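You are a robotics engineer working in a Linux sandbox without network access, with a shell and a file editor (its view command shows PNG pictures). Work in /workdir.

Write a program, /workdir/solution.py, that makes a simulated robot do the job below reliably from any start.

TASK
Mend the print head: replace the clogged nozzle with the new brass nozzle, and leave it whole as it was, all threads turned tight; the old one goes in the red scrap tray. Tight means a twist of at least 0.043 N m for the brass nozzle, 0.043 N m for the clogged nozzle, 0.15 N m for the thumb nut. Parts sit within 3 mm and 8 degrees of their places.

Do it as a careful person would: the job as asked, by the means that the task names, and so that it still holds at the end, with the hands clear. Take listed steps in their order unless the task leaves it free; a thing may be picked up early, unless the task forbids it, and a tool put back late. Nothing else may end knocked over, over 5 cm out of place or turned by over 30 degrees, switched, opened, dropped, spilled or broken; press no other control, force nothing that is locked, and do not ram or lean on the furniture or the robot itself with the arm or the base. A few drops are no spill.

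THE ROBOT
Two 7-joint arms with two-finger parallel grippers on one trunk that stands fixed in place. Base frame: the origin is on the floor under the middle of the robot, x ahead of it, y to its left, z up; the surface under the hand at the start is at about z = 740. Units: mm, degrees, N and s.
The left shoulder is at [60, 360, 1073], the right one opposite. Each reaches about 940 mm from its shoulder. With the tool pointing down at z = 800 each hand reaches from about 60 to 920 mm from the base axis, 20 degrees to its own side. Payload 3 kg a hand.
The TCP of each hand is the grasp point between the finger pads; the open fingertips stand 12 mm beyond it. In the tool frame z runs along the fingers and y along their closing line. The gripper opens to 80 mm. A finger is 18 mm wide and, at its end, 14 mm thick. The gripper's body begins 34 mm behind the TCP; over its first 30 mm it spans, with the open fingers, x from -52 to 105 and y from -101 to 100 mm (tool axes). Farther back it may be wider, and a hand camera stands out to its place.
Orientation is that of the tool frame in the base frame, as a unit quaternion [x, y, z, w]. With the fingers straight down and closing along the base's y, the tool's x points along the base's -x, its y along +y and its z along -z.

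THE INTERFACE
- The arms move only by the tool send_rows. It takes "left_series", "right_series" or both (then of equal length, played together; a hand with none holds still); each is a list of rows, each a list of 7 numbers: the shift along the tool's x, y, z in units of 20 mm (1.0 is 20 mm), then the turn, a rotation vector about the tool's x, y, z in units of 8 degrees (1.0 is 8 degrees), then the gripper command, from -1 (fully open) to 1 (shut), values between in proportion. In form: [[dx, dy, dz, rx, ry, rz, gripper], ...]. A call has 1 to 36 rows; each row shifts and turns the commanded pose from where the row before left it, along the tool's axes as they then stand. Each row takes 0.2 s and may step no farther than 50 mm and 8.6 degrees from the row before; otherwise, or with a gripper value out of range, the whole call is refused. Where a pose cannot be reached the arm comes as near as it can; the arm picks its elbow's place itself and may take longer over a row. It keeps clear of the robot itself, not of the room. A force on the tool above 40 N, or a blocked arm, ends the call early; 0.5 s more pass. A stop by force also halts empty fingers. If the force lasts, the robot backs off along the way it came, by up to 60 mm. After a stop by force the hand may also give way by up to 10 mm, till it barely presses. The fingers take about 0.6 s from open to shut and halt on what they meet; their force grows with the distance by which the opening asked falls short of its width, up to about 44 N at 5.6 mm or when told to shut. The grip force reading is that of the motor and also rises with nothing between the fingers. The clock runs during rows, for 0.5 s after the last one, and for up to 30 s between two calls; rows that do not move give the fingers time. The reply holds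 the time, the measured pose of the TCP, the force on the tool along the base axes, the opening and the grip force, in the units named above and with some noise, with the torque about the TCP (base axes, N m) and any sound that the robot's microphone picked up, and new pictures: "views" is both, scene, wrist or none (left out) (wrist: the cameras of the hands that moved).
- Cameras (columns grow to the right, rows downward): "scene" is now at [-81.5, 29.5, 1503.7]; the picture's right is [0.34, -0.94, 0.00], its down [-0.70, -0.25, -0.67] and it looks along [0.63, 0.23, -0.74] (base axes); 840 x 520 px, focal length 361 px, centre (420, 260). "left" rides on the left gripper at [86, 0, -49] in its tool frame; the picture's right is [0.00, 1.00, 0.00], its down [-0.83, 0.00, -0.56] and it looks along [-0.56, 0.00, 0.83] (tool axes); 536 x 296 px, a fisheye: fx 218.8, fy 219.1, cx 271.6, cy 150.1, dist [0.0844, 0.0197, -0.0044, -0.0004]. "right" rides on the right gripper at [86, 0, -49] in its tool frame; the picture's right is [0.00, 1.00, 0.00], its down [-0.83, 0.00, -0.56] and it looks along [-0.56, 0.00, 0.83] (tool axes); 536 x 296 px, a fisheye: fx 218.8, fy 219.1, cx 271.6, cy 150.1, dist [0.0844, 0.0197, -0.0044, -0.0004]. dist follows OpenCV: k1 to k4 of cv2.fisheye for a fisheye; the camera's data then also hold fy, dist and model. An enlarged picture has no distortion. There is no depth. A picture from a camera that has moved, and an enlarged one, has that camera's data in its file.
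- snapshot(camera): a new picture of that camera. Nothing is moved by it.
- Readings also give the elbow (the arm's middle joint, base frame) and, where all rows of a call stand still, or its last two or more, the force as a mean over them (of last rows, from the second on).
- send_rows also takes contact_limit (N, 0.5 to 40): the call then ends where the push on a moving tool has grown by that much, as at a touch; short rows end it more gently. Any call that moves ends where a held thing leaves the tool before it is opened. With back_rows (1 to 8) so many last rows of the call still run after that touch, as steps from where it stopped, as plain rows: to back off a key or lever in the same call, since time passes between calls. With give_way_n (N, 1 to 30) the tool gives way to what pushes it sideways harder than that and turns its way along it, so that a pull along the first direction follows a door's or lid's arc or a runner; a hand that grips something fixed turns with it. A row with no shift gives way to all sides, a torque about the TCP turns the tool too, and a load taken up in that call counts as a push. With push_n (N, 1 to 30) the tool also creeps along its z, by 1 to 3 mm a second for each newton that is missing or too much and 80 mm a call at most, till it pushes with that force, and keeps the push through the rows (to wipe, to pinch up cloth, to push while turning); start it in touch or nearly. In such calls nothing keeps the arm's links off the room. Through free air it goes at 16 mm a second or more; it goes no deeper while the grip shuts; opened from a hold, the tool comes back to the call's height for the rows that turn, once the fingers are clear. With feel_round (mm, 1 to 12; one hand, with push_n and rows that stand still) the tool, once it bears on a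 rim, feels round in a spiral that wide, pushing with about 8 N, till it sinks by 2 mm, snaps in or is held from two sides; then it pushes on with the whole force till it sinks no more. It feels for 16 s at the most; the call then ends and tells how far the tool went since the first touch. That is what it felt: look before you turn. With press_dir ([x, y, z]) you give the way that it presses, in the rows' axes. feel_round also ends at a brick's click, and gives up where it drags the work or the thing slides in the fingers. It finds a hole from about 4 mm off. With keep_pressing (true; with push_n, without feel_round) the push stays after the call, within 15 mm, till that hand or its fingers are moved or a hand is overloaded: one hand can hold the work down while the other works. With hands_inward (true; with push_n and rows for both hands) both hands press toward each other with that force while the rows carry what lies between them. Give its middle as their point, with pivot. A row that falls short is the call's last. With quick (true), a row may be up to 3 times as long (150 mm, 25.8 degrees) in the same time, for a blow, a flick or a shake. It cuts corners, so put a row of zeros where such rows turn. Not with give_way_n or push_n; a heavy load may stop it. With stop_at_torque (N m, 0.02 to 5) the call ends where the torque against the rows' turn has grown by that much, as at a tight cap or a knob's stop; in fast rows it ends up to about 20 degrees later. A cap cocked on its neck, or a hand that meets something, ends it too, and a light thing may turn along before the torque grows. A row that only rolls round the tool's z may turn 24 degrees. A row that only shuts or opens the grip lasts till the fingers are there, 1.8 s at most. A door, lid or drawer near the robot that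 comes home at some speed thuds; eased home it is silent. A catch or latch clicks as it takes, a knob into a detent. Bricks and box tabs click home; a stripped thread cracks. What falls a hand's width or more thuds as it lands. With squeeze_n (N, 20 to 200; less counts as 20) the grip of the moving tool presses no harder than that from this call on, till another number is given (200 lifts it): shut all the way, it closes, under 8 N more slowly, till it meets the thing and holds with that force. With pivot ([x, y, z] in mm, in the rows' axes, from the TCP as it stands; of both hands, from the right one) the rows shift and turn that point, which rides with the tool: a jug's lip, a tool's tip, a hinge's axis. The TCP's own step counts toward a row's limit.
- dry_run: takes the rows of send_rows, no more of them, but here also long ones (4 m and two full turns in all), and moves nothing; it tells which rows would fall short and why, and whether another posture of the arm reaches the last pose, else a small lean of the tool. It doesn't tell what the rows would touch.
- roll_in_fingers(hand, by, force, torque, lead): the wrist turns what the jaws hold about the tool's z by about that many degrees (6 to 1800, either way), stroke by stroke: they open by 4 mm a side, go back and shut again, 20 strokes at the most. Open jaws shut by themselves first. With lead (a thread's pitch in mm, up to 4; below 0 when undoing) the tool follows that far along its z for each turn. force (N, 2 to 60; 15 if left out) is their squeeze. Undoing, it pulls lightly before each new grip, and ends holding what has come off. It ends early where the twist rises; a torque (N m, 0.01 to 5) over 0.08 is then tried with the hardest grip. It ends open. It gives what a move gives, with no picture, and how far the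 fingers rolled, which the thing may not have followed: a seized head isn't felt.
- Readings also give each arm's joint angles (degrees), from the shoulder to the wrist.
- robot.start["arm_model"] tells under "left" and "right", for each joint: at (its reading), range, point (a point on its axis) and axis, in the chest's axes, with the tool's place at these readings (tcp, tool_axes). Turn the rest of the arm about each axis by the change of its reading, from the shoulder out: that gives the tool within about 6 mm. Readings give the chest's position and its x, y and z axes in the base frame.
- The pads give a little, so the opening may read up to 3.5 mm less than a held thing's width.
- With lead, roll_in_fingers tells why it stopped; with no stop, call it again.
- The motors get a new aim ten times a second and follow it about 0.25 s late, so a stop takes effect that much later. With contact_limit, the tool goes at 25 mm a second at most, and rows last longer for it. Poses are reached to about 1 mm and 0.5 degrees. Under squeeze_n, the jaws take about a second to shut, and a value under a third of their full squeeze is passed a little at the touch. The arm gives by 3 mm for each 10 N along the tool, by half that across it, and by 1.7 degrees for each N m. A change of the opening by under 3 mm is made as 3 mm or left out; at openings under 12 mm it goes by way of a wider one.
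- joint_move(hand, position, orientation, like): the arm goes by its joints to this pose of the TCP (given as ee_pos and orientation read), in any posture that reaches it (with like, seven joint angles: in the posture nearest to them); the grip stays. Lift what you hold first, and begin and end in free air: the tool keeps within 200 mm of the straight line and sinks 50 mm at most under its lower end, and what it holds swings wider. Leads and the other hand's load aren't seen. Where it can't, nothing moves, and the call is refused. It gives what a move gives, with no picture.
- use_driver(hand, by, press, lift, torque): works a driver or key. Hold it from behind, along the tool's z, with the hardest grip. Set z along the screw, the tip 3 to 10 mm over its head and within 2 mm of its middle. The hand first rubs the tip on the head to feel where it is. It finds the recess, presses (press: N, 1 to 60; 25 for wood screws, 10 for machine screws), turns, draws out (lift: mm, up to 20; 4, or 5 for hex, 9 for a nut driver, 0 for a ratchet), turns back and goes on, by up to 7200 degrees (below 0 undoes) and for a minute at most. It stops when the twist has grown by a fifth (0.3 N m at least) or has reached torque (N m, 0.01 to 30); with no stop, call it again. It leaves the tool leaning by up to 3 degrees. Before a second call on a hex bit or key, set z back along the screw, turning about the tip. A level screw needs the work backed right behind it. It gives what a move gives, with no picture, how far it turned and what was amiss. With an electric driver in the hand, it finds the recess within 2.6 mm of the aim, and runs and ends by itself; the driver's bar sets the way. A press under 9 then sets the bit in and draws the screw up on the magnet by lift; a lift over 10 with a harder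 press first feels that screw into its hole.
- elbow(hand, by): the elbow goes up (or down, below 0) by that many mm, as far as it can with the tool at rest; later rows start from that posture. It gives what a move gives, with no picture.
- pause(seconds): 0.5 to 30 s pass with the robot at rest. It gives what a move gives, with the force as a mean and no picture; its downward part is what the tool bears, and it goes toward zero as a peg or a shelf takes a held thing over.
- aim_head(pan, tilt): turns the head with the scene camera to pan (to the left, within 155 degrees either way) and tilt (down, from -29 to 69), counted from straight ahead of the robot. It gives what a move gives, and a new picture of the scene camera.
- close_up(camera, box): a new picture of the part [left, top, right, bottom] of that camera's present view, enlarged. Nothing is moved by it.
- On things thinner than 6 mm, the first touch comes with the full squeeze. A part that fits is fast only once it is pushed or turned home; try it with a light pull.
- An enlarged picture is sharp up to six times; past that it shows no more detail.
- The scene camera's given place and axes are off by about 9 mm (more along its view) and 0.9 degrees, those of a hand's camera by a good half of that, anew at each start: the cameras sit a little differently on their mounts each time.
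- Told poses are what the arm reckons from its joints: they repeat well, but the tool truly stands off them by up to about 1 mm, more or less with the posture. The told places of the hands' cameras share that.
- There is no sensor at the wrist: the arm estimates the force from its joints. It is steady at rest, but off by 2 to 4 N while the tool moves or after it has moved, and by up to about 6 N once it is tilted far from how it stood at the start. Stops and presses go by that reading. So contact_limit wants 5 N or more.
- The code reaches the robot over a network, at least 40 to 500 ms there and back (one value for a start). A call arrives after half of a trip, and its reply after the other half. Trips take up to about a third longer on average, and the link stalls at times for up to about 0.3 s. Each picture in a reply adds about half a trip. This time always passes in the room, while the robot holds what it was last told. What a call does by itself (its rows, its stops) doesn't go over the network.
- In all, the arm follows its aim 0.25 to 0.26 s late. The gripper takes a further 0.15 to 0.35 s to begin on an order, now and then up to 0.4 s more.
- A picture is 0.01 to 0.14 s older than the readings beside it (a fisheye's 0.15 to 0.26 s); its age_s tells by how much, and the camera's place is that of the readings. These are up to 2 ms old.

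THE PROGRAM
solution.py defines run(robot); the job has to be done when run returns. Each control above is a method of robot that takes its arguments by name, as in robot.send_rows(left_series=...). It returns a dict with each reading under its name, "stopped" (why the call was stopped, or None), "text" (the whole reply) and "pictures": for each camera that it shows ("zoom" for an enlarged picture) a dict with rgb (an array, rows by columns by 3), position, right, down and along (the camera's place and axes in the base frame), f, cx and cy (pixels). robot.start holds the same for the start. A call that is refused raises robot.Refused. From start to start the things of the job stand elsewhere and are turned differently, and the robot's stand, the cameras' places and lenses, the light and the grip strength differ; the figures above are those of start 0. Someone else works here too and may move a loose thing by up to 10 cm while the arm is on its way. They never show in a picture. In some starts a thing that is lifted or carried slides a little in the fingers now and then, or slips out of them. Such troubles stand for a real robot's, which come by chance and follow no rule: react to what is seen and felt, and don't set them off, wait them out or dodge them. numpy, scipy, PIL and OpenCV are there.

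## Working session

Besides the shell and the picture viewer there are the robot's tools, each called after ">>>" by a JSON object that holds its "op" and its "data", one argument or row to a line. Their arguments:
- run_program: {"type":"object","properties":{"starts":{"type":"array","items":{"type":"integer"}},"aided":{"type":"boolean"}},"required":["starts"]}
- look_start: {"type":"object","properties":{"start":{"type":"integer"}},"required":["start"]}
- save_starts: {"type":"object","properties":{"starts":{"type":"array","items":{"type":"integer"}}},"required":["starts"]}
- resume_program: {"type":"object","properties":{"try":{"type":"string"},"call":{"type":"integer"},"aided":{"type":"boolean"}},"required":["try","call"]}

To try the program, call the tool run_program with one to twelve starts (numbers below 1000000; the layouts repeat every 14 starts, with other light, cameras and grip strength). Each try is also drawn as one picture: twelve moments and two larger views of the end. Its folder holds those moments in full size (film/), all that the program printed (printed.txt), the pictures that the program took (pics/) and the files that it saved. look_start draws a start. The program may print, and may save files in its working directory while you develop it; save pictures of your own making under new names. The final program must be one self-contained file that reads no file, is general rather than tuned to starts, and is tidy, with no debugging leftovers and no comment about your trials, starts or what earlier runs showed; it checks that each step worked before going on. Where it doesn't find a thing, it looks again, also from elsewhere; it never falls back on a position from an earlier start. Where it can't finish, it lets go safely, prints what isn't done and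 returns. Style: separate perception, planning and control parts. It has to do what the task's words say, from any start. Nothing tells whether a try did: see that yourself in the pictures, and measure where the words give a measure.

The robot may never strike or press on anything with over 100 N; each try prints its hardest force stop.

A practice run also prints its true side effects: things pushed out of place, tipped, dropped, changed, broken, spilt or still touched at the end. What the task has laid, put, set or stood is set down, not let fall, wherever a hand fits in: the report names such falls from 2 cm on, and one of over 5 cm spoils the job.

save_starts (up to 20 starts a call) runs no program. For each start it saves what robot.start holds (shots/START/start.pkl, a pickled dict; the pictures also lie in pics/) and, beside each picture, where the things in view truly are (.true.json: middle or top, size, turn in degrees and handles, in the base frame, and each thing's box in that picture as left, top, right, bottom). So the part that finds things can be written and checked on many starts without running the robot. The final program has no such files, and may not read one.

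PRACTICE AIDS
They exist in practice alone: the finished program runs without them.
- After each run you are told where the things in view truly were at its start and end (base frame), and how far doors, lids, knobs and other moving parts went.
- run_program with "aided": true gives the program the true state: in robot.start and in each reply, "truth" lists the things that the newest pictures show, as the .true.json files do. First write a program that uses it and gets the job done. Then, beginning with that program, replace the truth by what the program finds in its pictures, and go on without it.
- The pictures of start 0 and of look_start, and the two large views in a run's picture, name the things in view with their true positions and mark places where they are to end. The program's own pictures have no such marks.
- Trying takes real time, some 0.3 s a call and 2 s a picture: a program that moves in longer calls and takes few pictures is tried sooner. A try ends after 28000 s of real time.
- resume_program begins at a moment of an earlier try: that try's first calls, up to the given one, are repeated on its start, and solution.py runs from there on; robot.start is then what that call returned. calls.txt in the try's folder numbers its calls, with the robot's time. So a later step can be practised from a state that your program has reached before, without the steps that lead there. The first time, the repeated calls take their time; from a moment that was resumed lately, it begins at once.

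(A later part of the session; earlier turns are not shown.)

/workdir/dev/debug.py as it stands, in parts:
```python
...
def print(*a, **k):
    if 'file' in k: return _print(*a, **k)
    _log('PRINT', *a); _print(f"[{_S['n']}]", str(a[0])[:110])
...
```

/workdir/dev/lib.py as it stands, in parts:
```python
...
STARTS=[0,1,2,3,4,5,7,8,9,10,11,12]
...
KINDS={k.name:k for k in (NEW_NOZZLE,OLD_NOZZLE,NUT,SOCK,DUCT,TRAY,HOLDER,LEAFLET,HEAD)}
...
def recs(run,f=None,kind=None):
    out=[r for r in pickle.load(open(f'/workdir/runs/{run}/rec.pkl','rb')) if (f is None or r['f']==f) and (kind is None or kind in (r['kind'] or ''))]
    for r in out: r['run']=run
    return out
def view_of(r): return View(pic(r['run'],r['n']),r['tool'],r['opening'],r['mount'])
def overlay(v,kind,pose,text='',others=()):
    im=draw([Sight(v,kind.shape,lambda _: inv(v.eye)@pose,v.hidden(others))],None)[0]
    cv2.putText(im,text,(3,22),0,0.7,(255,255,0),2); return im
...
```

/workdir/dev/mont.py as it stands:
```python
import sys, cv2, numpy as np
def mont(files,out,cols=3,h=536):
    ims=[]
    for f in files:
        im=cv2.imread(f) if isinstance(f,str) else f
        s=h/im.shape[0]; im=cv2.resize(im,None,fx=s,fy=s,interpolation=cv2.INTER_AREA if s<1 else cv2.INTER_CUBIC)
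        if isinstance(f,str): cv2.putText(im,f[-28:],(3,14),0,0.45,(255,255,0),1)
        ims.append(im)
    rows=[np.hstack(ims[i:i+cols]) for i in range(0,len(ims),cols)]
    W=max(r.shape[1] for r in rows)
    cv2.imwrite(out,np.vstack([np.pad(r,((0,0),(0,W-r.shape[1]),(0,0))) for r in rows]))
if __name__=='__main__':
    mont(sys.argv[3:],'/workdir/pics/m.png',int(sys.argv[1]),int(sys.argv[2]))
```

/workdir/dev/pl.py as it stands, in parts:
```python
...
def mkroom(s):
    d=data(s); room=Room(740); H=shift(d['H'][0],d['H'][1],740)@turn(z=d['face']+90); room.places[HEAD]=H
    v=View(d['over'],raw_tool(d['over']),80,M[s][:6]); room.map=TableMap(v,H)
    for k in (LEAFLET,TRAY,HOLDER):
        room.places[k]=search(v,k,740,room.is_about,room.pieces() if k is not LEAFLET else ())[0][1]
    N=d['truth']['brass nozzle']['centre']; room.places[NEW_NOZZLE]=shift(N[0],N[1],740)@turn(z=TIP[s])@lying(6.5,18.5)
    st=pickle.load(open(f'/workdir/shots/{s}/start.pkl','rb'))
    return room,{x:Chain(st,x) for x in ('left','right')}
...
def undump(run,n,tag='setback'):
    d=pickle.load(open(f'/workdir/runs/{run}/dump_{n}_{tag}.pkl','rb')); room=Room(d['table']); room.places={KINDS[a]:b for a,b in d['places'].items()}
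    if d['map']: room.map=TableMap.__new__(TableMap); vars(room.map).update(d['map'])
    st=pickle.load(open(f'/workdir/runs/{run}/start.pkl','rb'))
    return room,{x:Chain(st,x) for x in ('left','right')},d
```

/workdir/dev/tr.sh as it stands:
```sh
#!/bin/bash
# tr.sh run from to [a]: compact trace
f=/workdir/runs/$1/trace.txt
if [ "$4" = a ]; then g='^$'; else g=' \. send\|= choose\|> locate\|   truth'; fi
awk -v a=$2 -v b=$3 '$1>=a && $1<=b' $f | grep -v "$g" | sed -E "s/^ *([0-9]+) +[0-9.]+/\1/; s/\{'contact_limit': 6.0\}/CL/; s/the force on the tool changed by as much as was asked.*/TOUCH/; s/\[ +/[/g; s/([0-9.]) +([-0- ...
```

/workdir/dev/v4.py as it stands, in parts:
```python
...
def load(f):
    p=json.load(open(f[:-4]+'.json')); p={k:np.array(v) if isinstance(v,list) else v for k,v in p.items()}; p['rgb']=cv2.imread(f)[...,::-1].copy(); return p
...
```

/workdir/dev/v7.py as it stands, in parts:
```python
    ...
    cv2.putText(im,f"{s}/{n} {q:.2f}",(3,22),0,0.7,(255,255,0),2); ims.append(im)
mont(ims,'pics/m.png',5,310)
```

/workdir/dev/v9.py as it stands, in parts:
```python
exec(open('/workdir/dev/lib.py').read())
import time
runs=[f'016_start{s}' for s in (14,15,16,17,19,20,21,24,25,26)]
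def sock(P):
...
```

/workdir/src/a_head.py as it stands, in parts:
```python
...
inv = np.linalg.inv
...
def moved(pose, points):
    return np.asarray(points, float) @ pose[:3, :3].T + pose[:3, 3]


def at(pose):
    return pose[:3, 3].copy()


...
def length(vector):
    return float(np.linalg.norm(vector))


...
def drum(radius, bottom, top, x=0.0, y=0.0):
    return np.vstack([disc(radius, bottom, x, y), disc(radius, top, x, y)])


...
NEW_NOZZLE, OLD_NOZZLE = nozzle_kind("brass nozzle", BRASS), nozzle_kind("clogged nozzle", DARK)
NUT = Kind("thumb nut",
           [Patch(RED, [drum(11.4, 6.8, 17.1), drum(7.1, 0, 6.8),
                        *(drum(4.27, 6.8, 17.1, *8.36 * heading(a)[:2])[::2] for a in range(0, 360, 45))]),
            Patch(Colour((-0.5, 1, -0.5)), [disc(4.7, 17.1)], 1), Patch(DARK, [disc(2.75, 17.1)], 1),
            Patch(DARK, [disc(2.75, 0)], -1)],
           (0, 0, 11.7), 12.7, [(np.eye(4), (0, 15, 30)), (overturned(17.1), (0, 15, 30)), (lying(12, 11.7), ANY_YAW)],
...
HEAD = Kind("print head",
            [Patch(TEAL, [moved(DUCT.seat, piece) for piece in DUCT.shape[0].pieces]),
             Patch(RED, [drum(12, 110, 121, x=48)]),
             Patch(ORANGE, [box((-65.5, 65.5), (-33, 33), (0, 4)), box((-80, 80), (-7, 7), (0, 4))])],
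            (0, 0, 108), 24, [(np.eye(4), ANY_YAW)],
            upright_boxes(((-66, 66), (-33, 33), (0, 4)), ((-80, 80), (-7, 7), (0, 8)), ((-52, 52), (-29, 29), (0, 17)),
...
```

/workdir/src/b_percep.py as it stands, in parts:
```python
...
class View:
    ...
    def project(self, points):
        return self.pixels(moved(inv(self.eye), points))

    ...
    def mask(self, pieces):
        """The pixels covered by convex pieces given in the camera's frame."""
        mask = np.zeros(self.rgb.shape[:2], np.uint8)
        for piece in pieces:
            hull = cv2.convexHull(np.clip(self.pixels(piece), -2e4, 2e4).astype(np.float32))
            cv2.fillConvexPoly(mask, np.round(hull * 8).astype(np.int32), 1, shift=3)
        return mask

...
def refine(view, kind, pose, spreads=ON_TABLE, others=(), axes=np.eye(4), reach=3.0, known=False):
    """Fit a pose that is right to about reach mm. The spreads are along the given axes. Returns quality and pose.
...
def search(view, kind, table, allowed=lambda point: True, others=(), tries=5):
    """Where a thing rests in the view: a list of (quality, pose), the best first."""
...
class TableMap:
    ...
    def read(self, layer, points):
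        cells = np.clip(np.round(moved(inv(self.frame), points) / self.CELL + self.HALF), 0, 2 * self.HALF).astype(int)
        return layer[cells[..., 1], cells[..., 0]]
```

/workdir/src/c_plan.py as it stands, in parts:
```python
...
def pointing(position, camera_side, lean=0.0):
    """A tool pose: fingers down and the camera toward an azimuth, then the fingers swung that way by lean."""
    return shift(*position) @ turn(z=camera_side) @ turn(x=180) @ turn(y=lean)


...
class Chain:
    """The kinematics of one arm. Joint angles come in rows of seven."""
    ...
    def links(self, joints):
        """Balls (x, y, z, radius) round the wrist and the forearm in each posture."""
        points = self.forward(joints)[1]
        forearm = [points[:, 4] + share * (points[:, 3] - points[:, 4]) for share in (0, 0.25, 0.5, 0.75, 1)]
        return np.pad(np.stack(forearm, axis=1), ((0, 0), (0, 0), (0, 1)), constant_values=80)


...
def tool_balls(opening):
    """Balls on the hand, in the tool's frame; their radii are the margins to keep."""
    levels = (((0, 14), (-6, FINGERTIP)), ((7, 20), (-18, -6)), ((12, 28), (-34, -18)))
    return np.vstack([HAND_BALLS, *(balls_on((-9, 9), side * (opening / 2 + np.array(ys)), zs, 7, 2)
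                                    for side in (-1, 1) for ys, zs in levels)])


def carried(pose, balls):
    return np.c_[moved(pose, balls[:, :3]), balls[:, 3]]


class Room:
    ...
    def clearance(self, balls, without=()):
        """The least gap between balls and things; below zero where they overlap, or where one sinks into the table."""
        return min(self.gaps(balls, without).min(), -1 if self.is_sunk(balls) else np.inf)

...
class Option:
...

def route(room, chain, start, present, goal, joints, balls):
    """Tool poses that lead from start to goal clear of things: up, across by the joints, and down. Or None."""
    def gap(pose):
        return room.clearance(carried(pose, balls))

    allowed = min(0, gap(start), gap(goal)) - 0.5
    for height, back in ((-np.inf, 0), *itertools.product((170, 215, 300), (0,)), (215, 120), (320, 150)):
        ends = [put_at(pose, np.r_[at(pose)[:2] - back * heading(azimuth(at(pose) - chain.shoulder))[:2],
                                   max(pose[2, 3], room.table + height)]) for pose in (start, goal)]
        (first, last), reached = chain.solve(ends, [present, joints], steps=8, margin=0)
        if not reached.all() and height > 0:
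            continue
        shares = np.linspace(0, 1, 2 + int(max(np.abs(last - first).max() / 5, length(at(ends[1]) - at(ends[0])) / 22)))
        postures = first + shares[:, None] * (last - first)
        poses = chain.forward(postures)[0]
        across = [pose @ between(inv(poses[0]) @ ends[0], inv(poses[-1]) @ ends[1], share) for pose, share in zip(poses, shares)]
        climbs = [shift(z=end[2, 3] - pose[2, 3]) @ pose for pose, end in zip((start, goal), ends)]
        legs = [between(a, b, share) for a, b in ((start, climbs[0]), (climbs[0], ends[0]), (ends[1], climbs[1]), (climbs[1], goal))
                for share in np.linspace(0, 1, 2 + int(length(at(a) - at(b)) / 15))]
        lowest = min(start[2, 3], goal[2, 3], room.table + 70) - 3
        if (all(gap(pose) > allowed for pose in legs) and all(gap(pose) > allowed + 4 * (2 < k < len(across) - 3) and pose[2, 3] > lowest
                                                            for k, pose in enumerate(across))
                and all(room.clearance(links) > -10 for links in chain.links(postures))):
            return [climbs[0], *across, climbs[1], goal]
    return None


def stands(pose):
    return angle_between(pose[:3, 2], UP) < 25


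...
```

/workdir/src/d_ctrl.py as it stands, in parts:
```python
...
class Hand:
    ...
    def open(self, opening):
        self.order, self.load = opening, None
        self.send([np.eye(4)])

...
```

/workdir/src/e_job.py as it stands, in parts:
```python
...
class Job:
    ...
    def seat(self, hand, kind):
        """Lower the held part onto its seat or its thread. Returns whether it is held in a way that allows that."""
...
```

```bash
cd /workdir && W=200 dev/tr.sh 016_start24 160 250 a | cut -c1-200 | grep -v '= choose' | head -120
```

```text
160    . send l 1  [706.5 300.5 769.8] s-120 l45 w 24.8 F [2.1 -1.2 0.3]
161    . send l 6  [706.4 301. 802.6] s-120 l45 w 24.8 F [2. -1.3 -0.4]
161   = set_down  -> True
161   > locate left clogged
162    = search pic163 clogged 743.99  -> ((0.88 [696.1 281.2 750.5]z[49 87 0]y176) (0.15 [720.4 323.6 750.5]z[-50 -87 0]y-131) (0.00 [730.6 304. 750.5]z[86 51 0]y68) (0.00 [748.7 338.8 750.5]z[19 -98
162       truth [705.0, 297.0, 751.0] yaw -30.0 tilt 90 mine [705.2 297.3 750.5] tilt 90.0
162      located [696.1 281.2 750.5]z[49 87 0]y176 truth [705.0, 297.0, 751.0] -30.0 90
162 > put_on brass
162  > pick left brass mounting_grips
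162  = pick  -> False
162  > pick_anyhow brass (left right)
162   > pick left brass any_grips
163    . send l 22  [707.8 24.6 786.8] s-135 l-10 w 50.7 F [-0.9 0.3 -0.6] [35 53 -8 82 -5 43 79]
164    . send l 1  [707.6 25.3 786.5] s-135 l-10 w 50.7 F [-0.8 0.2 -0.8]
165    . send l 1  [707.6 25.2 786.5] s-135 l-10 w 50.7 F [-0.6 0. -0.3]
166    . send l 1  [707.5 24.9 787.8] s-135 l-10 w 50.7 F [-0.7 -0.3 -0.2]
167    . send l 1  [707.6 25.2 786.5] s-135 l-10 w 50.7 F [-0.7 -0.2 -0.1]
168    . send l 2  [707.6 25.1 786.5] s-135 l-10 w 50.7 F [-0.6 -0.2 0.]
168    > locate left brass
169       located [720.6 12.9 746.4]z[-71 71 0]y126 truth [708.0, 26.0, 746.0] -45.0 90
170    . send l 1  [707. 25.6 787.4] s-135 l-10 w 50.7 F [-0.9 0.2 -0.5]
171    . send l 1  [707.1 25.7 787.3] s-135 l-10 w 50.7 F [-0.9 0.4 -0.4]
172    . send l 1  [707.4 24.6 786.4] s-135 l-10 w 50.7 F [-1.2 0.3 -0.8]
173    . send l 1  [707.2 25.6 787.1] s-135 l-10 w 50.7 F [-1.8 0.5 -0.7]
174     . send l 7 CL [706.2 25.5 759.5] s-135 l-10 w 50.7 F [-0.7 0.3 -0.8]
175     . send l 4 CL [707.1 25.3 755.4] s-135 l-10 w 50.7 F [-1. 0.4 -1.1]
175    = lower left [707. 25.4 755.]z[12 12 -98]y-135 2 -> 0.43
176    . send l 1 {'squeeze_n': 200.0} [707.1 25.4 755.4] s-135 l-10 w 35.9 F [-1. 0.4 -1.1]
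177    . send l 6  [707.4 25. 787.7] s-135 l-10 w 35.9 F [-1.1 -0.5 -0.2]
177   = pick  -> True
177  = pick_anyhow  -> left
177  > put_aside left left
177   > set_down left plan
178    . send l 28  [781. 400.3 787.1] s-90 l0 w 35.9 F [0.4 0.9 -0.4] [7 53 -13 82 15 47 79]
179    . send l 1  [779.3 400. 786.3] s-90 l0 w 35.9 F [0.5 0.8 -1.1]
180    . send l 1  [779.4 400.9 787.6] s-90 l-0 w 35.9 F [0. 1. -0.7]
181    . send l 1  [779.6 400.4 787.] s-90 l0 w 35.9 F [-0.1 0.8 -0.3]
182    . send l 1  [779.5 400.5 786.9] s-90 l0 w 35.9 F [-0.1 0.3 -0.5]
183    . send l 2  [779.5 400.5 787.] s-90 l0 w 35.9 F [-0.2 0.3 -0.4]
184    = in_hand pic185 brass [0.9 -24.5 8.8]z[0 100 1]y-2 -> ([-1.1 -24.5 8.7]z[8 100 1]y-8 0.21)
184       truth [780.0, 399.0, 778.0] yaw 99.0 tilt 92 mine [785.5 400. 778.1] tilt 90.8 intool [1.5 -0.5 9.]
185    . send l 1  [779.6 400.3 788.1] s-90 l-0 w 35.9 F [0.1 0.6 -0.2]
186    . send l 1  [779.4 400.5 786.8] s-90 l0 w 35.9 F [0. -0.1 -0.6]
187    . send l 1  [779.6 400.3 787.8] s-90 l-0 w 35.9 F [-0.3 -0.3 -0.6]
188    . send l 1  [778.6 400.5 786.8] s-90 l0 w 35.9 F [-0.2 -0.8 -0.3]
189     . send l 7 CL [779.4 400.7 759.3] s-90 l0 w 35.9 F [0.2 -0.1 2.]
190     . send l 5 CL [779.9 400.2 755.3] s-90 l0 w 35.9 F [-0.5 -0.3 4.]
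190    = lower left [779.4 400.4 753.9]z[0 0 -100]y-90 4 -> 1.41
191    . send l 1  [779.6 400.3 753.4] s-90 l0 w 45.9 F [-0.2 -0.2 1.9]
192    . send l 6  [779.8 400.2 786.] s-90 l0 w 45.9 F [0.2 -0.1 0.6]
192   = set_down  -> True
192  > locate left brass
193   = search pic194 brass 739.99  -> ((0.79 [798.5 400. 746.5]z[-100 -3 0]y7) (0.79 [798.5 400. 746.5]z[-100 -3 0]y5) (0.02 [796.3 400.7 746.5]z[27 -96 0]y-24) (0.01 [796.3 400.5 746.5]z[50 -86 0]y-
193      truth [780.0, 399.0, 746.0] yaw 89.0 tilt 90 mine [780. 399.5 746.5] tilt 90.0
193     located [798.5 400. 746.5]z[-100 -3 0]y7 truth [780.0, 399.0, 746.0] 89.0 90
193  > pick left brass mounting_grips
194   . send l 27  [773.1 399. 787.1] s-178 l-10 w 27.0 F [-0.6 0.6 -0.8] [-3 47 0 94 0 28 -2]
195   . send l 1  [772.8 399. 786.6] s-178 l-10 w 27.0 F [-0.3 0.4 -1.2]
196   . send l 1  [774. 399.2 786.8] s-178 l-10 w 27.0 F [-0.7 -0.1 -1.2]
197   . send l 2  [774. 399.1 786.8] s-178 l-10 w 27.0 F [-0.7 -0.1 -1.2]
197   > locate left brass
198    = search pic199 brass 739.99  -> ((0.46 [798.7 399.2 746.5]z[-100 0    0]y175) (0.00 [749.7 399.3 746.5]z[100 -1 0]y-4) (0.00 [780.7 420.6 746.5]z[-20 98 0]y101) (0.00 [771.6 466.8 746.5]z[19 -
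198       truth [780.0, 399.0, 746.0] yaw 89.0 tilt 90 mine [780.2 399.2 746.5] tilt 90.0
198      located [798.8 399.1 746.5]z[-100 0    0]y10 truth [780.0, 399.0, 746.0] 89.0 90
199   . send l 1  [773.1 399.6 786.6] s-180 l-10 w 27.0 F [-0.3 0. -1.]
200   . send l 1  [773.5 399.7 786.9] s180 l-10 w 27.0 F [-0.2 -0.1 -1.]
201   . send l 1  [774.1 398.7 787.2] s-180 l-10 w 27.0 F [0.2 0.6 -1.2]
202   . send l 1  [773.7 399.8 787.] s-180 l-10 w 27.0 F [0.3 0.4 -1.5]
203    . send l 7 CL [773.2 398.4 759.8] s180 l-10 w 27.0 F [0. 0.6 -0.9]
204    . send l 5 CL [773.5 399. 755.] s-180 l-10 w 27.0 F [-1. 0. -0.3]
204   = lower left [773.6 399.1 755.]z[17 0 -98]y180 2 -> 0.03
205   . send l 1 {'squeeze_n': 200.0} [773.4 399. 755.] s-180 l-10 w 11.8 F [-1. 0. -0.3]
206   . send l 6  [773.5 399.2 786.4] s-180 l-10 w 11.8 F [-0.5 1.4 0.2]
206  = pick  -> True
206  > seat left brass
207   = in_hand pic208 brass [-23.4 -0.1 12.9]z[98 0 -18]y2 -> ([-23.4 -0.3 12.9]z[98 1 -18]y2 0.33)
207      truth [780.0, 399.0, 778.0] yaw 89.0 tilt 90 mine [780.4 399. 777.9] tilt 90.0 intool [-4.9 -0.2 9.4]
207  = seat  -> False
207  > put_aside left left
207   > set_down left plan
208    . send l 1  [779.2 399.6 786.7] s-180 l-10 w 11.8 F [-1.4 1. -0.4]
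209    . send l 1  [779.3 399.6 787.] s-180 l-10 w 11.8 F [-1.3 1.1 -0.4]
210    . send l 1  [778. 399.5 787.4] s-180 l-10 w 11.8 F [-1.2 1.2 0.]
211    . send l 2  [778. 399.5 787.5] s-180 l-10 w 11.8 F [-1.2 1.3 0.]
212    = in_hand pic213 brass [-23.4 -0.1 12.9]z[98 0 -18]y2 -> ([-23.4 -0.3 12.9]z[98 1 -18]y2 0.32)
212       truth [785.0, 400.0, 779.0] yaw 89.0 tilt 90 mine [784.8 399.4 779.] tilt 89.9 intool [-5.4 0.5 9.6]
213    . send l 1  [778. 399.6 787.5] s180 l-10 w 11.8 F [-1.1 1.2 -0.3]
214    . send l 1  [778.7 399.5 785.9] s-180 l-10 w 11.8 F [-0.2 1. -0.9]
215    . send l 1  [779.1 398.8 787.7] s-180 l-10 w 11.8 F [-0.4 1.2 -0.6]
216    . send l 1  [778.6 400. 787.7] s-180 l-10 w 11.8 F [-0.6 0.7 -0.5]
217     . send l 8 CL [778.1 399. 757.8] s-180 l-10 w 11.8 F [-0.9 -0.2 0.7]
218     . send l 4 CL [778.2 399.2 754.6] s-180 l-10 w 11.8 F [-1.3 -0.1 3.]
218    = lower left [778.5 399.6 753.5]z[17 0 -98]y180 4 -> 1.13
219    . send l 1  [778.4 399.5 753.5] s-180 l-10 w 24.8 F [-0.6 0.2 0.4]
220    . send l 6  [778.3 399.7 785.3] s-180 l-10 w 24.8 F [-0.1 0.1 -1.1]
220   = set_down  -> True
220  > locate left brass
221   = search pic222 brass 739.99  -> ((0.44 [803.1 399.2 746.5]z[-100 0    0]y-1) (0.00 [754.1 398.9 746.5]z[100 0   0]y153) (0.00 [784.8 461.6 746.5]z[-35 -94 0]y62) (0.00 [800.7 450.5 746.5]z[-91 
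221      truth [785.0, 399.0, 746.0] yaw 90.0 tilt 90 mine [784.6 399.1 746.5] tilt 90.0
221     located [803.5 399.3 745.9]z[-100 -1 1]y142 truth [785.0, 399.0, 746.0] 90.0 90
221  > pick left brass mounting_grips
222   . send l 1  [778.7 398.7 787.4] s-180 l-10 w 27.8 F [-0.6 0.2 -1.]
223   . send l 1  [778.6 398.6 787.3] s-180 l-10 w 27.8 F [-0.4 0.3 -0.9]
224   . send l 2  [778.7 398.7 787.3] s-180 l-10 w 27.8 F [-0.5 0.2 -0.9]
224   > locate left brass
225    = search pic226 brass 739.99  -> ((0.41 [803.1 398.9 746.6]z[-100 1    0]y-164) (0.00 [754. 399.3 746.5]z[100 -1 0]y169) (0.00 [777.9 405.5 746.5]z[-8 100 0]y94) (0.00 [777.2 405.7 746.5]z[11 9
225       truth [785.0, 399.0, 746.0] yaw 90.0 tilt 90 mine [784.6 399.1 746.6] tilt 90.0
225      located [803.1 398.9 746.6]z[-100 1    0]y-164 truth [785.0, 399.0, 746.0] 90.0 90
226   . send l 1  [777.3 399.4 786.5] s179 l-10 w 27.8 F [-0.3 0.6 -0.6]
227   . send l 1  [777.5 399.4 786.5] s180 l-10 w 27.8 F [-0.1 0.8 -0.9]
228    . send l 7 CL [778.2 399.4 761.1] s180 l-10 w 27.8 F [-1. 1. -2.]
229    . send l 6 CL [778.3 399.7 754.5] s180 l-10 w 27.8 F [-1.2 0.8 -1.3]
229   = lower left [777.9 399.2 755.]z[17 0 -98]y179 2 -> -0.47
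230   . send l 1 {'squeeze_n': 200.0} [778.2 399.6 754.5] s179 l-10 w 11.8 F [-1.4 0.7 -1.1]
231   . send l 6  [777.2 399.5 786.5] s179 l-10 w 11.8 F [0.2 0.5 -0.4]
231  = pick  -> True
231  > seat left brass
232   = in_hand pic233 brass [-23.1 0.1 12.2]z[98 -1 -18]y-0 -> ([-21.2 0.2 18.5]z[91 0 -42]y0 0.61)
232      truth [784.0, 399.0, 778.0] yaw 89.0 tilt 90 mine [783.4 399.6 776.8] tilt 75.3 intool [-5.2 -0.4 9.6]
233   . send l 36  [783.1 195.8 902.3] s57 l49 w 11.8 F [-1.3 -1.2 -1.3] [27 39 -11 96 -69 36 -39]
```

```bash
cd /workdir && cat > dev/v10.py <<'EOF'
exec(open('/workdir/dev/lib.py').read())
runs=[f'016_start{s}' for s in (14,15,16,17,19,20,21,24,25,26)]
def crop(im,v,p,r):
    c=v.project(p).astype(int); im=cv2.copyMakeBorder(im,r,r,r,r,0); return im[c[1]:c[1]+2*r,c[0]:c[0]+2*r].copy()
L=[]
for run in runs:
    for r in recs(run,'search','nozzle'):
        if r['n']>400 or 'truth' not in r: continue
        v=view_of(r); k=KINDS[r['kind']]; t=np.array(r['truth']['centre'])
        hits=search(v,k,r['arg'][0],lambda p:length(p-t)<25,tries=2)
        if hits:
            q,pose=hits[0]; L.append((q,run,r['n'],v,k,pose,refine(v,k,pose,known=True)[0]))
L.sort(key=lambda x:x[0]); print([(round(float(l[0]),2),round(float(l[6]),2),l[4].name[0]) for l in L])
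ims=[]
for q,run,n,v,k,pose,qk in L[:10]:
    p=moved(pose,(0,0,18)); rr=int(24*v.focal/length(p-at(v.eye))); im=cv2.resize(crop(overlay(v,k,pose),v,p,rr),(310,310),interpolation=cv2.INTER_CUBIC)
    cv2.putText(im,f"{run[9:]}/{n} {q:.2f} {qk:.2f}",(3,22),0,0.7,(255,255,0),2); ims.append(im)
    m=v.mask([moved(inv(v.eye)@pose,drum(1.6,2,16))])>0; t=v.tones[m]; print(run,n,np.percentile(t[:,0]-t[:,1],(25,50,75)),np.percentile(t[:,1]-t[:,2],(25,50,75)))
mont(ims,'pics/m.png',5,310)
EOF
python dev/v10.py
```

```text
[(0.4, 0.88, 'b'), (0.45, 0.74, 'b'), (0.46, 0.89, 'b'), (0.47, 0.92, 'b'), (0.49, 0.81, 'b'), (0.5, 0.77, 'b'), (0.5, 0.5, 'c'), (0.54, 0.67, 'c'), (0.55, 0.57, 'b'), (0.56, 0.56, 'c'), (0.57, 0.58, 'b'), (0.6, 0.6, 'b'), (0.61, 0.62, 'c'), (0.61, 0.61, 'b'), (0.62, 0.58, 'c'), (0.63, 0.63, 'c'), (0.63, 0.63, 'b'), (0.64, 0.63, 'c'), (0.65, 0.57, 'b'), (0.67, 0.67, 'b'), (0.67, 0.67, 'c'), (0.67, 0.69, 'c'), (0.69, 0.7, 'c'), (0.71, 0.72, 'b'), (0.71, 0.71, 'b'), (0.73, 0.73, 'b'), (0.73, 0.73, 'b'), (0.74, 0.75, 'b'), (0.74, 0.74, 'b'), (0.79, 0.78, 'b'), (0.8, 0.8, 'b'), (0.83, 0.94, 'c'), (0.88, 0.86, 'b'), (0.92, 0.92, 'b')]
016_start24 226 [0.24 0.31 0.56] [0.35 0.45 1.25]
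016_start21 157 [0.22 0.33 0.45] [0.21 0.29 0.39]
016_start24 222 [0.23 0.31 0.55] [0.32 0.43 1.23]
016_start24 199 [0.24 0.32 0.54] [0.34 0.46 1.23]
016_start16 159 [0.16 0.31 0.42] [0.2  0.45 0.97]
016_start15 181 [0.25 0.28 0.48] [0.23 0.32 0.93]
016_start21 151 [0.02 0.1  0.28] [0.06 0.07 0.11]
016_start15 156 [0.05 0.12 0.26] [0.02 0.04 0.08]
016_start25 47 [0.02 0.08 0.14] [0.04 0.13 0.27]
016_start19 173 [-0.03  0.05  0.32] [-0.02  0.    0.06]
```

View /workdir/pics/m.png

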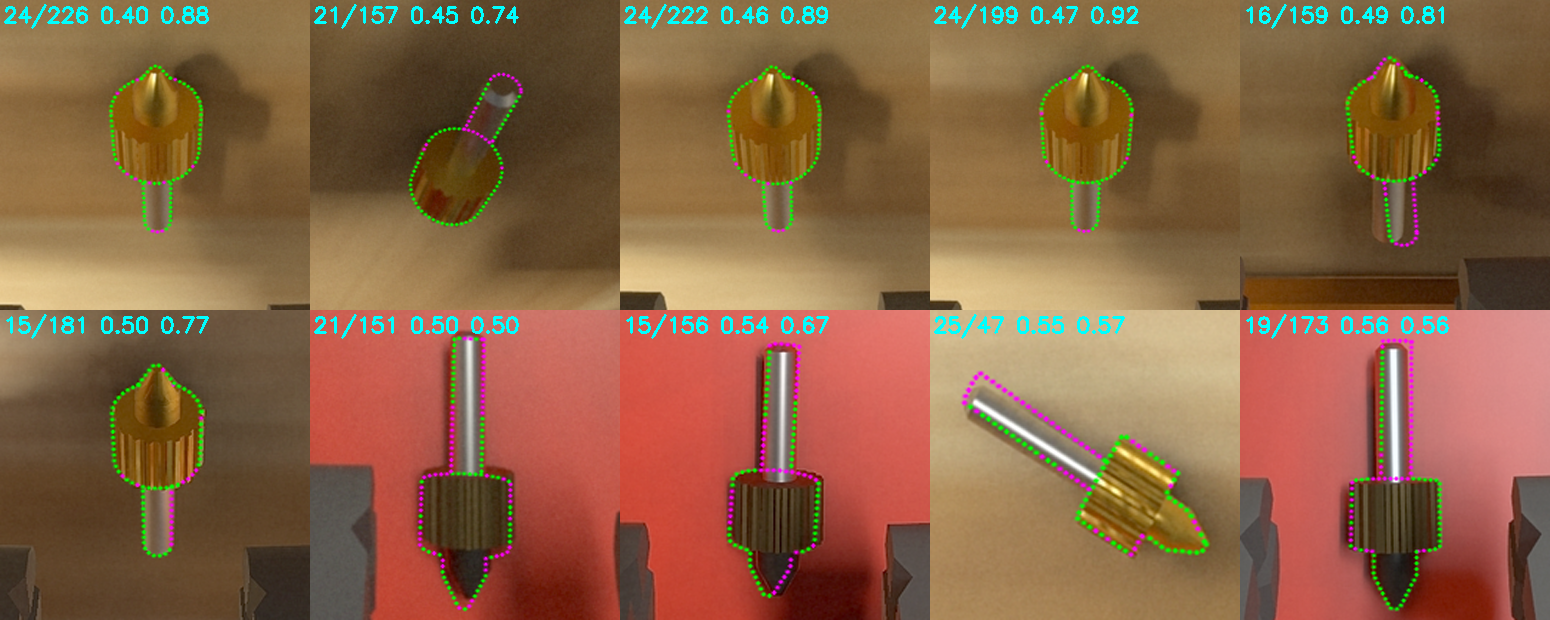

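```bash
cd /workdir && grep -n "PRINT\|roll\|> fasten\|> seat\|on_seat" runs/016_start26/trace.txt | cut -c1-230 | head -40; echo; grep -n "PRINT\|roll\|> fasten" runs/016_start15/trace.txt | cut -c1-230 | head -30;  grep -n "PRINT\|roll\|> fasten" runs/016_start14/trace.txt | cut -c1-230 | head -30
```

```text
75:  46   81.0   > is_back_on_seat right brass
76:  47   81.0    = on_seat pic48 brass [730.5 -50.9 820.4]z[  0   0 100]y90 -> (0.23 0.00) 
78:  47   81.0   = is_back_on_seat  -> False 
100:  61  171.6   . roll r 0 {'by': -1800, 'lead': -0.8, 'force': 20} [730.7  -2.5 869.4] s55 l0 w 38.6 F [-0.1  1.8 -0.1] [   5   59   37   68  -35   64 -192]  {'fingers rolled': -1000.0, 'strokes': 6}
103:  64  248.6   . roll r 0 {'by': -1800, 'lead': -0.8, 'force': 20} [730.8  -2.5 871.2] s55 l0 w 38.5 F [ 0.9  1.2 -0.6] [   6   58   36   67  -34   64 -193]  {'fingers rolled': -900.0, 'strokes': 6}
106:  67  283.4   . roll r 0 {'by': -1800, 'lead': -0.8, 'force': 20} [730.3  -2.3 876.8] s55 l-0 w 24.4 F [-1.4  1.2 -0.6] [   6   58   36   67  -33   65 -193] it has come off its thread and is still held {'fingers rolled': -360.
205: 127  467.4   . roll r 0 {'by': -1800, 'lead': -0.8, 'force': 20} [730.5 -50.5 858.4] s55 l0 w 19.8 F [-0.6  0.9  0.2] [  -2   55   38   77  -37   59 -192]  {'fingers rolled': -940.0, 'strokes': 6}
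210: 132  515.4   . roll r 0 {'by': -1800, 'lead': -0.8, 'force': 20} [730.7 -50.3 864.6] s55 l-0 w 11.8 F [-1.   0.4 -0.8] [  -1   55   38   76  -36   61 -193] it has come off its thread and is still held {'fingers rolled': -540.
376: 195  663.7  > seat right brass
397: 209  698.0  > fasten right brass
413: 222  722.2   . roll r 0 {'by': 1800, 'lead': 0.8, 'force': 20, 'torque': 0.07} [730.9 -51.  855.3] s-175 l0 w 0.0 F [-1.5  1.2 -1.1] [20 49  6 77 -6 54 23] the jaws are shut, and hold nothing {'fingers rolled': 0.0, 'strokes'
416: 222  722.2 PRINT Setback: the brass nozzle has not come tight: the jaws are shut, and hold nothing
421: 224  725.9  > fasten right brass
432: 232  739.4   . roll r 0 {'by': 1800, 'lead': 0.8, 'force': 20, 'torque': 0.07} [730.5 -50.8 855.7] s-180 l-0 w 0.0 F [1.7 0.2 0. ] [21 48  6 78 -5 54 27] the jaws are shut, and hold nothing {'fingers rolled': 0.0, 'strokes': 
435: 232  739.4 PRINT Setback: the brass nozzle has not come tight: the jaws are shut, and hold nothing
440: 234  743.0  > fasten right brass
448: 239  753.1   . roll r 0 {'by': 1800, 'lead': 0.8, 'force': 20, 'torque': 0.07} [731.  -50.6 855.8] s-180 l-0 w 0.0 F [-1.5  1.1 -0.4] [21 48  6 78 -5 54 27] the jaws are shut, and hold nothing {'fingers rolled': 0.0, 'strokes
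451: 239  753.1 PRINT Setback: the brass nozzle has not come tight: the jaws are shut, and hold nothing
456: 241  756.8  > fasten right brass
465: 247  768.2   . roll r 0 {'by': 1800, 'lead': 0.8, 'force': 20, 'torque': 0.07} [730.1 -50.9 856. ] s-180 l-0 w 0.0 F [-0.2  0.1 -0.9] [21 48  5 78 -5 54 27] the jaws are shut, and hold nothing {'fingers rolled': 0.0, 'strokes
468: 247  768.2 PRINT Setback: the brass nozzle has not come tight: the jaws are shut, and hold nothing
473: 249  771.9  > fasten right brass
485: 258  786.6   . roll r 0 {'by': 1800, 'lead': 0.8, 'force': 20, 'torque': 0.07} [730.7 -50.8 855.6] s180 l0 w 0.0 F [ 0.   1.5 -0.7] [21 49  5 77 -5 54 27] the jaws are shut, and hold nothing {'fingers rolled': 0.0, 'strokes':
488: 258  786.6 PRINT Setback: the brass nozzle has not come tight: the jaws are shut, and hold nothing
493: 260  790.3  > fasten right brass
503: 267  802.9   . roll r 0 {'by': 1800, 'lead': 0.8, 'force': 20, 'torque': 0.07} [730.8 -50.6 855.8] s-180 l0 w 0.0 F [-1.8  2.  -0.2] [21 49  5 77 -5 55 27] the jaws are shut, and hold nothing {'fingers rolled': 0.0, 'strokes'
506: 267  802.9 PRINT Setback: the brass nozzle has not come tight: the jaws are shut, and hold nothing
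516: 273  815.0 PRINT Not done: fit the brass nozzle; fit the silicone sock; fit the fan duct; fit the thumb nut; check the clogged nozzle in the tray

96:  67  152.8   . roll l 0 {'by': -1800, 'lead': -0.8, 'force': 20} [680.3  99.2 873.1] s-79 l-0 w 38.5 F [ 0.1 -0.5  1.4] [ 34  36 -12  98  10  47 118]  {'fingers rolled': -820.0, 'strokes': 6}
99:  70  224.3   . roll l 0 {'by': -1800, 'lead': -0.8, 'force': 20} [680.2  96.5 876.5] s-48 l0 w 38.4 F [-0.3 -0.1  0.6] [ 78  78 -81  93  78  80 119]  {'fingers rolled': -720.0, 'strokes': 6}
101:  72  303.9   . roll l 0 {'by': -1800, 'lead': -0.8, 'force': 20} [680.7  98.2 880.7] s152 l-0 w 24.1 F [0.7 0.3 1.7] [ 40  36 -19  98  15  49 -14] it has come off its thread and is still held {'fingers rolled': -605.0, 'strok
200: 132  464.6   . roll l 0 {'by': -1800, 'lead': -0.8, 'force': 20} [680.2  50.3 861.3] s-81 l-0 w 19.9 F [0.  0.7 1.6] [ 45  42 -22  92  18  50 116]  {'fingers rolled': -850.0, 'strokes': 6}
203: 135  532.1   . roll l 0 {'by': -1800, 'lead': -0.8, 'force': 20} [680.4  50.8 866.3] s-80 l-0 w 11.8 F [-0.3  0.5  1.6] [ 43  41 -20  93  16  49 117] it has come off its thread and is still held {'fingers rolled': -720.0, 'st
372: 204  643.3  > fasten left brass
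385: 214  737.7   . roll l 0 {'by': 1800, 'lead': 0.8, 'force': 20, 'torque': 0.07} [680.2  50.6 850.7] s-92 l-0 w 20.9 F [ 0.7 -0.5  1.9] [ 41  42 -17  92  14  48 107] the twist at the wrist rose to the torque asked for {'fingers
392: 217  740.8 PRINT Setback: the brass nozzle is not down on its seat
418: 228  748.1  > fasten left brass
427: 234  797.6   . roll l 0 {'by': 1800, 'lead': 0.8, 'force': 20, 'torque': 0.07} [679.8  50.4 851.4] s35 l0 w 20.2 F [ 1.1 -0.3  2. ] [   6   44   24   91  -22   50 -105] the twist at the wrist rose to the torque asked for {'fi
490: 276  853.7  > fasten left sock
538: 307  896.2  > fasten left duct
593: 343  942.0  > fasten left nut
594: 344 1032.2   . roll l 0 {'by': 1800, 'lead': 0.8, 'force': 20, 'torque': 0.22} [681.5 100.4 864.8] s38 l1 w 80.0 F [1.3 3.1 2.5] [  -2   40   28   98  -24   47 -104]  {'fingers rolled': 917.0, 'strokes': 7}
599: 349 1108.0   . roll l 0 {'by': 1800, 'lead': 0.8, 'force': 20, 'torque': 0.22} [681.1  97.9 866.5] s-61 l-0 w 58.8 F [-0.9 -2.2  1.4] [ -14   46   44   96  -38   54 -197]  {'fingers rolled': 1000.0, 'strokes': 7}
601: 351 1152.8   . roll l 0 {'by': 1800, 'lead': 0.8, 'force': 20, 'torque': 0.22} [680.   98.6 866.4] s80 l-0 w 58.2 F [0.5 0.2 1.9] [  6  38  20  98 -16  47 -68] the twist at the wrist rose to the torque asked for {'fingers rol
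631: 367 1174.5 PRINT The print head is mended.
89:  59  142.3   . roll l 0 {'by': -1800, 'lead': -0.8, 'force': 20} [680.  147.7 870.9] s-69 l0 w 38.5 F [-0.2  0.9 -0.3] [ 38  35 -22 103  17  45 119]  {'fingers rolled': -830.0, 'strokes': 6}
92:  62  206.3   . roll l 0 {'by': -1800, 'lead': -0.8, 'force': 20} [680.1 147.7 873.4] s-69 l-0 w 38.5 F [-1.1  0.4 -1.4] [ 38  35 -22 102  17  46 119]  {'fingers rolled': -720.0, 'strokes': 5}
94:  64  267.2   . roll l 0 {'by': -1800, 'lead': -0.8, 'force': 20} [680.3 148.2 880.8] s-69 l0 w 24.4 F [-0.4 -0.6 -1.4] [ 40  34 -23 103  18  47 119] it has come off its thread and is still held {'fingers rolled': -720.0, 'stro
206: 137  442.5   . roll l 0 {'by': -1800, 'lead': -0.8, 'force': 20} [680.2 100.1 860. ] s-78 l0 w 19.9 F [-0.7  0.   0.3] [ 38  38 -18  98  15  46 115]  {'fingers rolled': -1000.0, 'strokes': 7}
211: 142  488.9   . roll l 0 {'by': -1800, 'lead': -0.8, 'force': 20} [680.5  98.9 866.9] s-77 l-0 w 11.8 F [-0.2 -1.6 -1.3] [ 40  38 -20  97  16  48 115] it has come off its thread and is still held {'fingers rolled': -540.0, 'st
374: 207  596.5  > fasten left brass
384: 214  671.9   . roll l 0 {'by': 1800, 'lead': 0.8, 'force': 20, 'torque': 0.07} [680.2  99.3 853.7] s-61 l1 w 20.1 F [-0.3 -0.3 -1.1] [ -12   46   41   97  -37   51 -197]  {'fingers rolled': 1090.0, 'strokes': 7}
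389: 219  709.8   . roll l 0 {'by': 1800, 'lead': 0.8, 'force': 20, 'torque': 0.07} [680.3  99.7 854.7] s-0 l-0 w 19.9 F [-0.6  0.5 -2.2] [  -5   42   32   97  -28   49 -140] the twist at the wrist rose to the torque asked for {'f
438: 249  752.9  > fasten left sock
478: 272  788.8  > fasten left duct
523: 300  824.5  > fasten left nut
524: 301  890.1   . roll l 0 {'by': 1800, 'lead': 0.8, 'force': 20, 'torque': 0.22} [680.5 146.6 866.7] s-61 l-0 w 38.9 F [-1.6 -0.3 -1.9] [ -19   43   44  101  -38   52 -199]  {'fingers rolled': 1150.0, 'strokes': 7}
526: 303  954.0   . roll l 0 {'by': 1800, 'lead': 0.8, 'force': 20, 'torque': 0.22} [679.9 147.5 866.9] s-62 l0 w 38.7 F [-0.4 -0.5 -1.5] [ -20   43   44  101  -38   51 -200]  {'fingers rolled': 900.0, 'strokes': 6}
529: 306  982.0   . roll l 0 {'by': 1800, 'lead': 0.8, 'force': 20, 'torque': 0.22} [679.6 147.4 867.3] s20 l-0 w 38.2 F [-0.7 -1.4 -0.8] [  -8   38   31  102  -25   47 -126] the twist at the wrist rose to the torque asked for {'f
552: 319 1000.7 PRINT The print head is mended.
```

```bash
cd /workdir && cat > dev/r1.py <<'EOF'
exec(open('/workdir/dev/pl.py').read())
room,chains,d=undump('016_start25',136,'route')
start,present,goal,joints,balls=d['args']; ch=chains[d['side']]
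print(at(start),present,at(goal),joints)
print(room.clearance(carried(start,balls)),room.clearance(carried(goal,balls)))
src=open('/workdir/src/c_plan.py').read(); s=src[src.index('def route('):src.index('def stands')]
s=s.replace("        if (all(gap(pose) > allowed for","        print(height,back,reached,'legs',min(gap(p) for p in legs),'across',np.round([gap(p) for p in across]),'z',min(p[2,3] for p in across)-lowest,'links',min(room.clearance(l) for l in chain.links(postures)))\n        if (all(gap(pose) > allowed for").replace("            continue","            print(height,back,reached); continue")
exec(s); route(room,ch,*d['args'])
EOF
python dev/r1.py
```

```text
[550.6 411.1 897.4] [ 61.8  18.9 -66.1 137.4  29.   38.3 118.7] [717.87 378.46 803.04] [-12.12  59.87   1.71  66.61  30.9   86.95  37.96]
17.39146912142428 23.08284718557715
-inf 0 [ True  True] legs 17.39146912142428 across [17. 19. 21. 21. 22. 24. 27. 28. 32. 32. 21. 13. 10. 12. 11. 11. 15. 23.] z -5.177421204322968 links 123.28654249920925
170 0 [False  True]
215 0 [False  True]
300 0 [False  True]
215 120 [ True  True] legs 17.39146912142428 across [109. 102.  95.  88.  79.  71.  64.  57.  50.  40.  32.  24.  19.  12.   3.  -1.  -1.   1.   4.   9.  15.  21.  27.  32.  44.  53.  66.  82.] z 55.19138198290375 links 146.40459639395647
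320 150 [ True  True] legs 17.39146912142428 across [205. 192. 179. 166. 153. 141. 120.  99.  79.  60.  42.  27.  16.   9.   4.  -0.   2.   2.   6.  12.  21.  38.  60.  85. 109. 127. 145. 165. 187.] z 87.60938056544501 links 166.66924712327085
```

```bash
cd /workdir && sed -n '/^ 11[5-9] \|^ 12[0-7] /p' runs/016_start17/trace.txt | grep -v "= choose" | cut -c1-260; tail -22 runs/016_start17/trace.txt | grep -v "= choose"| cut -c1-220; python - <<'EOF'
exec(open('/workdir/dev/pl.py').read())
st=pickle.load(open('/workdir/shots/0/start.pkl','rb'))
for s in ('left','right'):
    c=Chain(st,s); print(s,c.low,c.high,c.axes[6]@c.tool[:3,2])
for s in STARTS:
    room,ch=mkroom(s)
    print(s,[round(min(room.clearance(carried(room.seat(k)@pointing((0,0,k.grip),a),tool_balls(w)),(NEW_NOZZLE,HEAD)) for a in range(0,360,10))) for k,w in ((NUT,40),(NEW_NOZZLE,24))],end='; ')
EOF
```

```text
 115  349.1    . send l 1  [729.1  -0.7 850.7] s135 l0 w 34.0 F [-0.3  1.4 -1.1]  
 116  350.8   . send l 1 {'squeeze_n': 20} [730.1  -0.3 851.2] s135 l0 w 22.1 F [ 0.9  0.3 -0.8]  
 117  354.3   . send l 14  [729.7  -0.9 891.3] s135 l0 w 22.1 F [-0.7  0.  -0.7] [ 22  51   9  68  -8  62 -13]  {'heard': 'pop'}
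 118  354.3   = in_hand pic119 sock [ 0.3  0.  22.7]z[   0    0 -100]y45 -> ([ 0.3 -0.1 22.7]z[   0    0 -100]y45 0.73) 
 118  354.3      truth [730.0, -1.0, 880.0] yaw -90.0 tilt 0 mine [729.4  -0.8 880.6] tilt 0.1 intool [-0.3  0.1 11.3]
 118  354.3  > put_aside left
 118  354.3   > set_down left plan
 119  358.3    . send l 18  [689.2 215.7 912.4] s-175 l-0 w 0.9 F [ 0.2  0.2 -0.1] [ 14  27  -1 105   0  48  17]  the held thing left the tool; the commanded pose is now the {'heard': 'thud'}
 119  358.3   ! set_down Setback('the silicone sock has slipped out of the fingers')
 119  358.3  ! put_aside Setback('the silicone sock has slipped out of the fingers')
 119  358.3 ! take_off Setback('the silicone sock has slipped out of the fingers')
 119  358.3 PRINT Setback: the silicone sock has slipped out of the fingers
 119  358.3 > back_off 
 120  359.5  . send l 1  [689.2 215.8 912.3] s-175 l-0 w 25.9 F [-0.2  0.   0.5]  
 121  361.5  . send l 6  [689.  215.9 947.1] s-175 l-0 w 25.9 F [ 0.  -0.1 -1.3]  
 121  361.5 > take_off sock
 121  361.5  > find sock
 122  364.5   . send l 11  [ 669.6   -0.8 1025.4] s-180 l-0 w 80.0 F [-0.8  0.2 -0.9]  
 123  365.6   . send l 2  [ 669.5   -0.8 1025.5] s-180 l-0 w 80.0 F [-0.1 -0.3 -0.5]  
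 123  365.6   > scan left sock [729.5  -0.5 795.5] 1.50
 125  365.6    = search pic126 sock 740.53 <lambda> .. 2 -> ((0.71 [689.5 223.4 751.5]z[ 38 -93   0]y13) (0.66 [697.8 202.7 751.5]z[-37  93   0]y11) (0.60 [698.5 201.1 751.5]z[-37  93   0]y-44) (0.60 [698.5 201.1 751.5]z[-37  93   0]y-47)) 
 125  365.6       truth [695.0, 213.0, 751.0] yaw -158.0 tilt 90 mine [694.  212.3 751.5] tilt 90.0 
 125  365.6   = scan  -> True 
 125  365.6 > take_off clogged
 125  365.6  > pull_off left clogged
 125  365.6   > reach_seat left clogged
 126  368.6    . send l 7  [729.2  -1.5 888.4] s165 l0 w 40.0 F [0.  0.5 0.3]  
 127  369.5    . send l 1  [729.   -0.5 887.2] s165 l0 w 25.1 F [ 0.4 -1.1 -0.2]  
 674 1753.2 > withdraw 
 674 1753.2  > park left
 675 1757.6   . send l 21  [ 409.5  319.8 1085.4] s174 l2 w 80.0 F [ 1.5  1.  -0.8] [ 36 -40 -31 150  -9  68   9]  the arm was blocked; the commanded pose is now the measured {'the left forearm leant on something, up to 
 675 1757.6  ! park Setback('the left arm was stopped: stopped in row 18 (left hand): the arm was blocked; the commanded pose is now the measured one')
 675 1757.6 ! withdraw Setback('the left arm was stopped: stopped in row 18 (left hand): the arm was blocked; the commanded pose is now the measured one')
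 675 1757.6 PRINT Setback: the left arm was stopped: stopped in row 18 (left hand): the arm was blocked; the commanded pose is now the measured one
 675 1757.6 > back_off 
 675 1757.6 > withdraw 
 675 1757.6  > park left
 676 1759.4   . send l 7  [ 407.6  320.5 1086.5] s174 l2 w 80.0 F [1.2 2.1 0. ]   the arm was blocked; the commanded pose is now the measured {'the left forearm leant on something, up to 36 N': '', 'hardest press of base
 676 1759.4  ! park Setback('the left arm was stopped: stopped in row 2 (left hand): the arm was blocked; the commanded pose is now the measured one')
 676 1759.4 ! withdraw Setback('the left arm was stopped: stopped in row 2 (left hand): the arm was blocked; the commanded pose is now the measured one')
 676 1759.4 PRINT Setback: the left arm was stopped: stopped in row 2 (left hand): the arm was blocked; the commanded pose is now the measured one
 676 1759.4 > back_off 
 676 1759.4 > withdraw 
 676 1759.4  > park left
 677 1761.6   . send l 7  [ 330.1  360.2 1099.3] s-180 l-0 w 80.0 F [ 0.8  1.5 -0.5]   {'hardest press of base, trunk or arm so far': '36 N'}
 678 1762.7   . send l 2  [ 330.   360.  1099.7] s-180 l-0 w 80.0 F [1.1 0.2 0.4]   {'hardest press of base, trunk or arm so far': '36 N'}
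 678 1762.7 PRINT Not done: fit the silicone sock; fit the fan duct; fit the thumb nut; check the clogged nozzle in the tray
left [-164.  -99. -164.    6. -164.  -33. -209.] [164.  99. 164. 174. 164. 179. 119.] -1.000000084999982
right [-164.  -99. -164.    6. -164.  -33. -209.] [164.  99. 164. 174. 164. 179. 119.] 1.0000000500000024
0 [61, 56]; 1 [97, 117]; 2 [93, 100]; 3 [91, 98]; 4 [119, 94]; 5 [62, 69]; 7 [83, 79]; 8 [91, 91]; 9 [124, 128]; 10 [99, 104]; 11 [137, 107]; 12 [104, 123]; 
```

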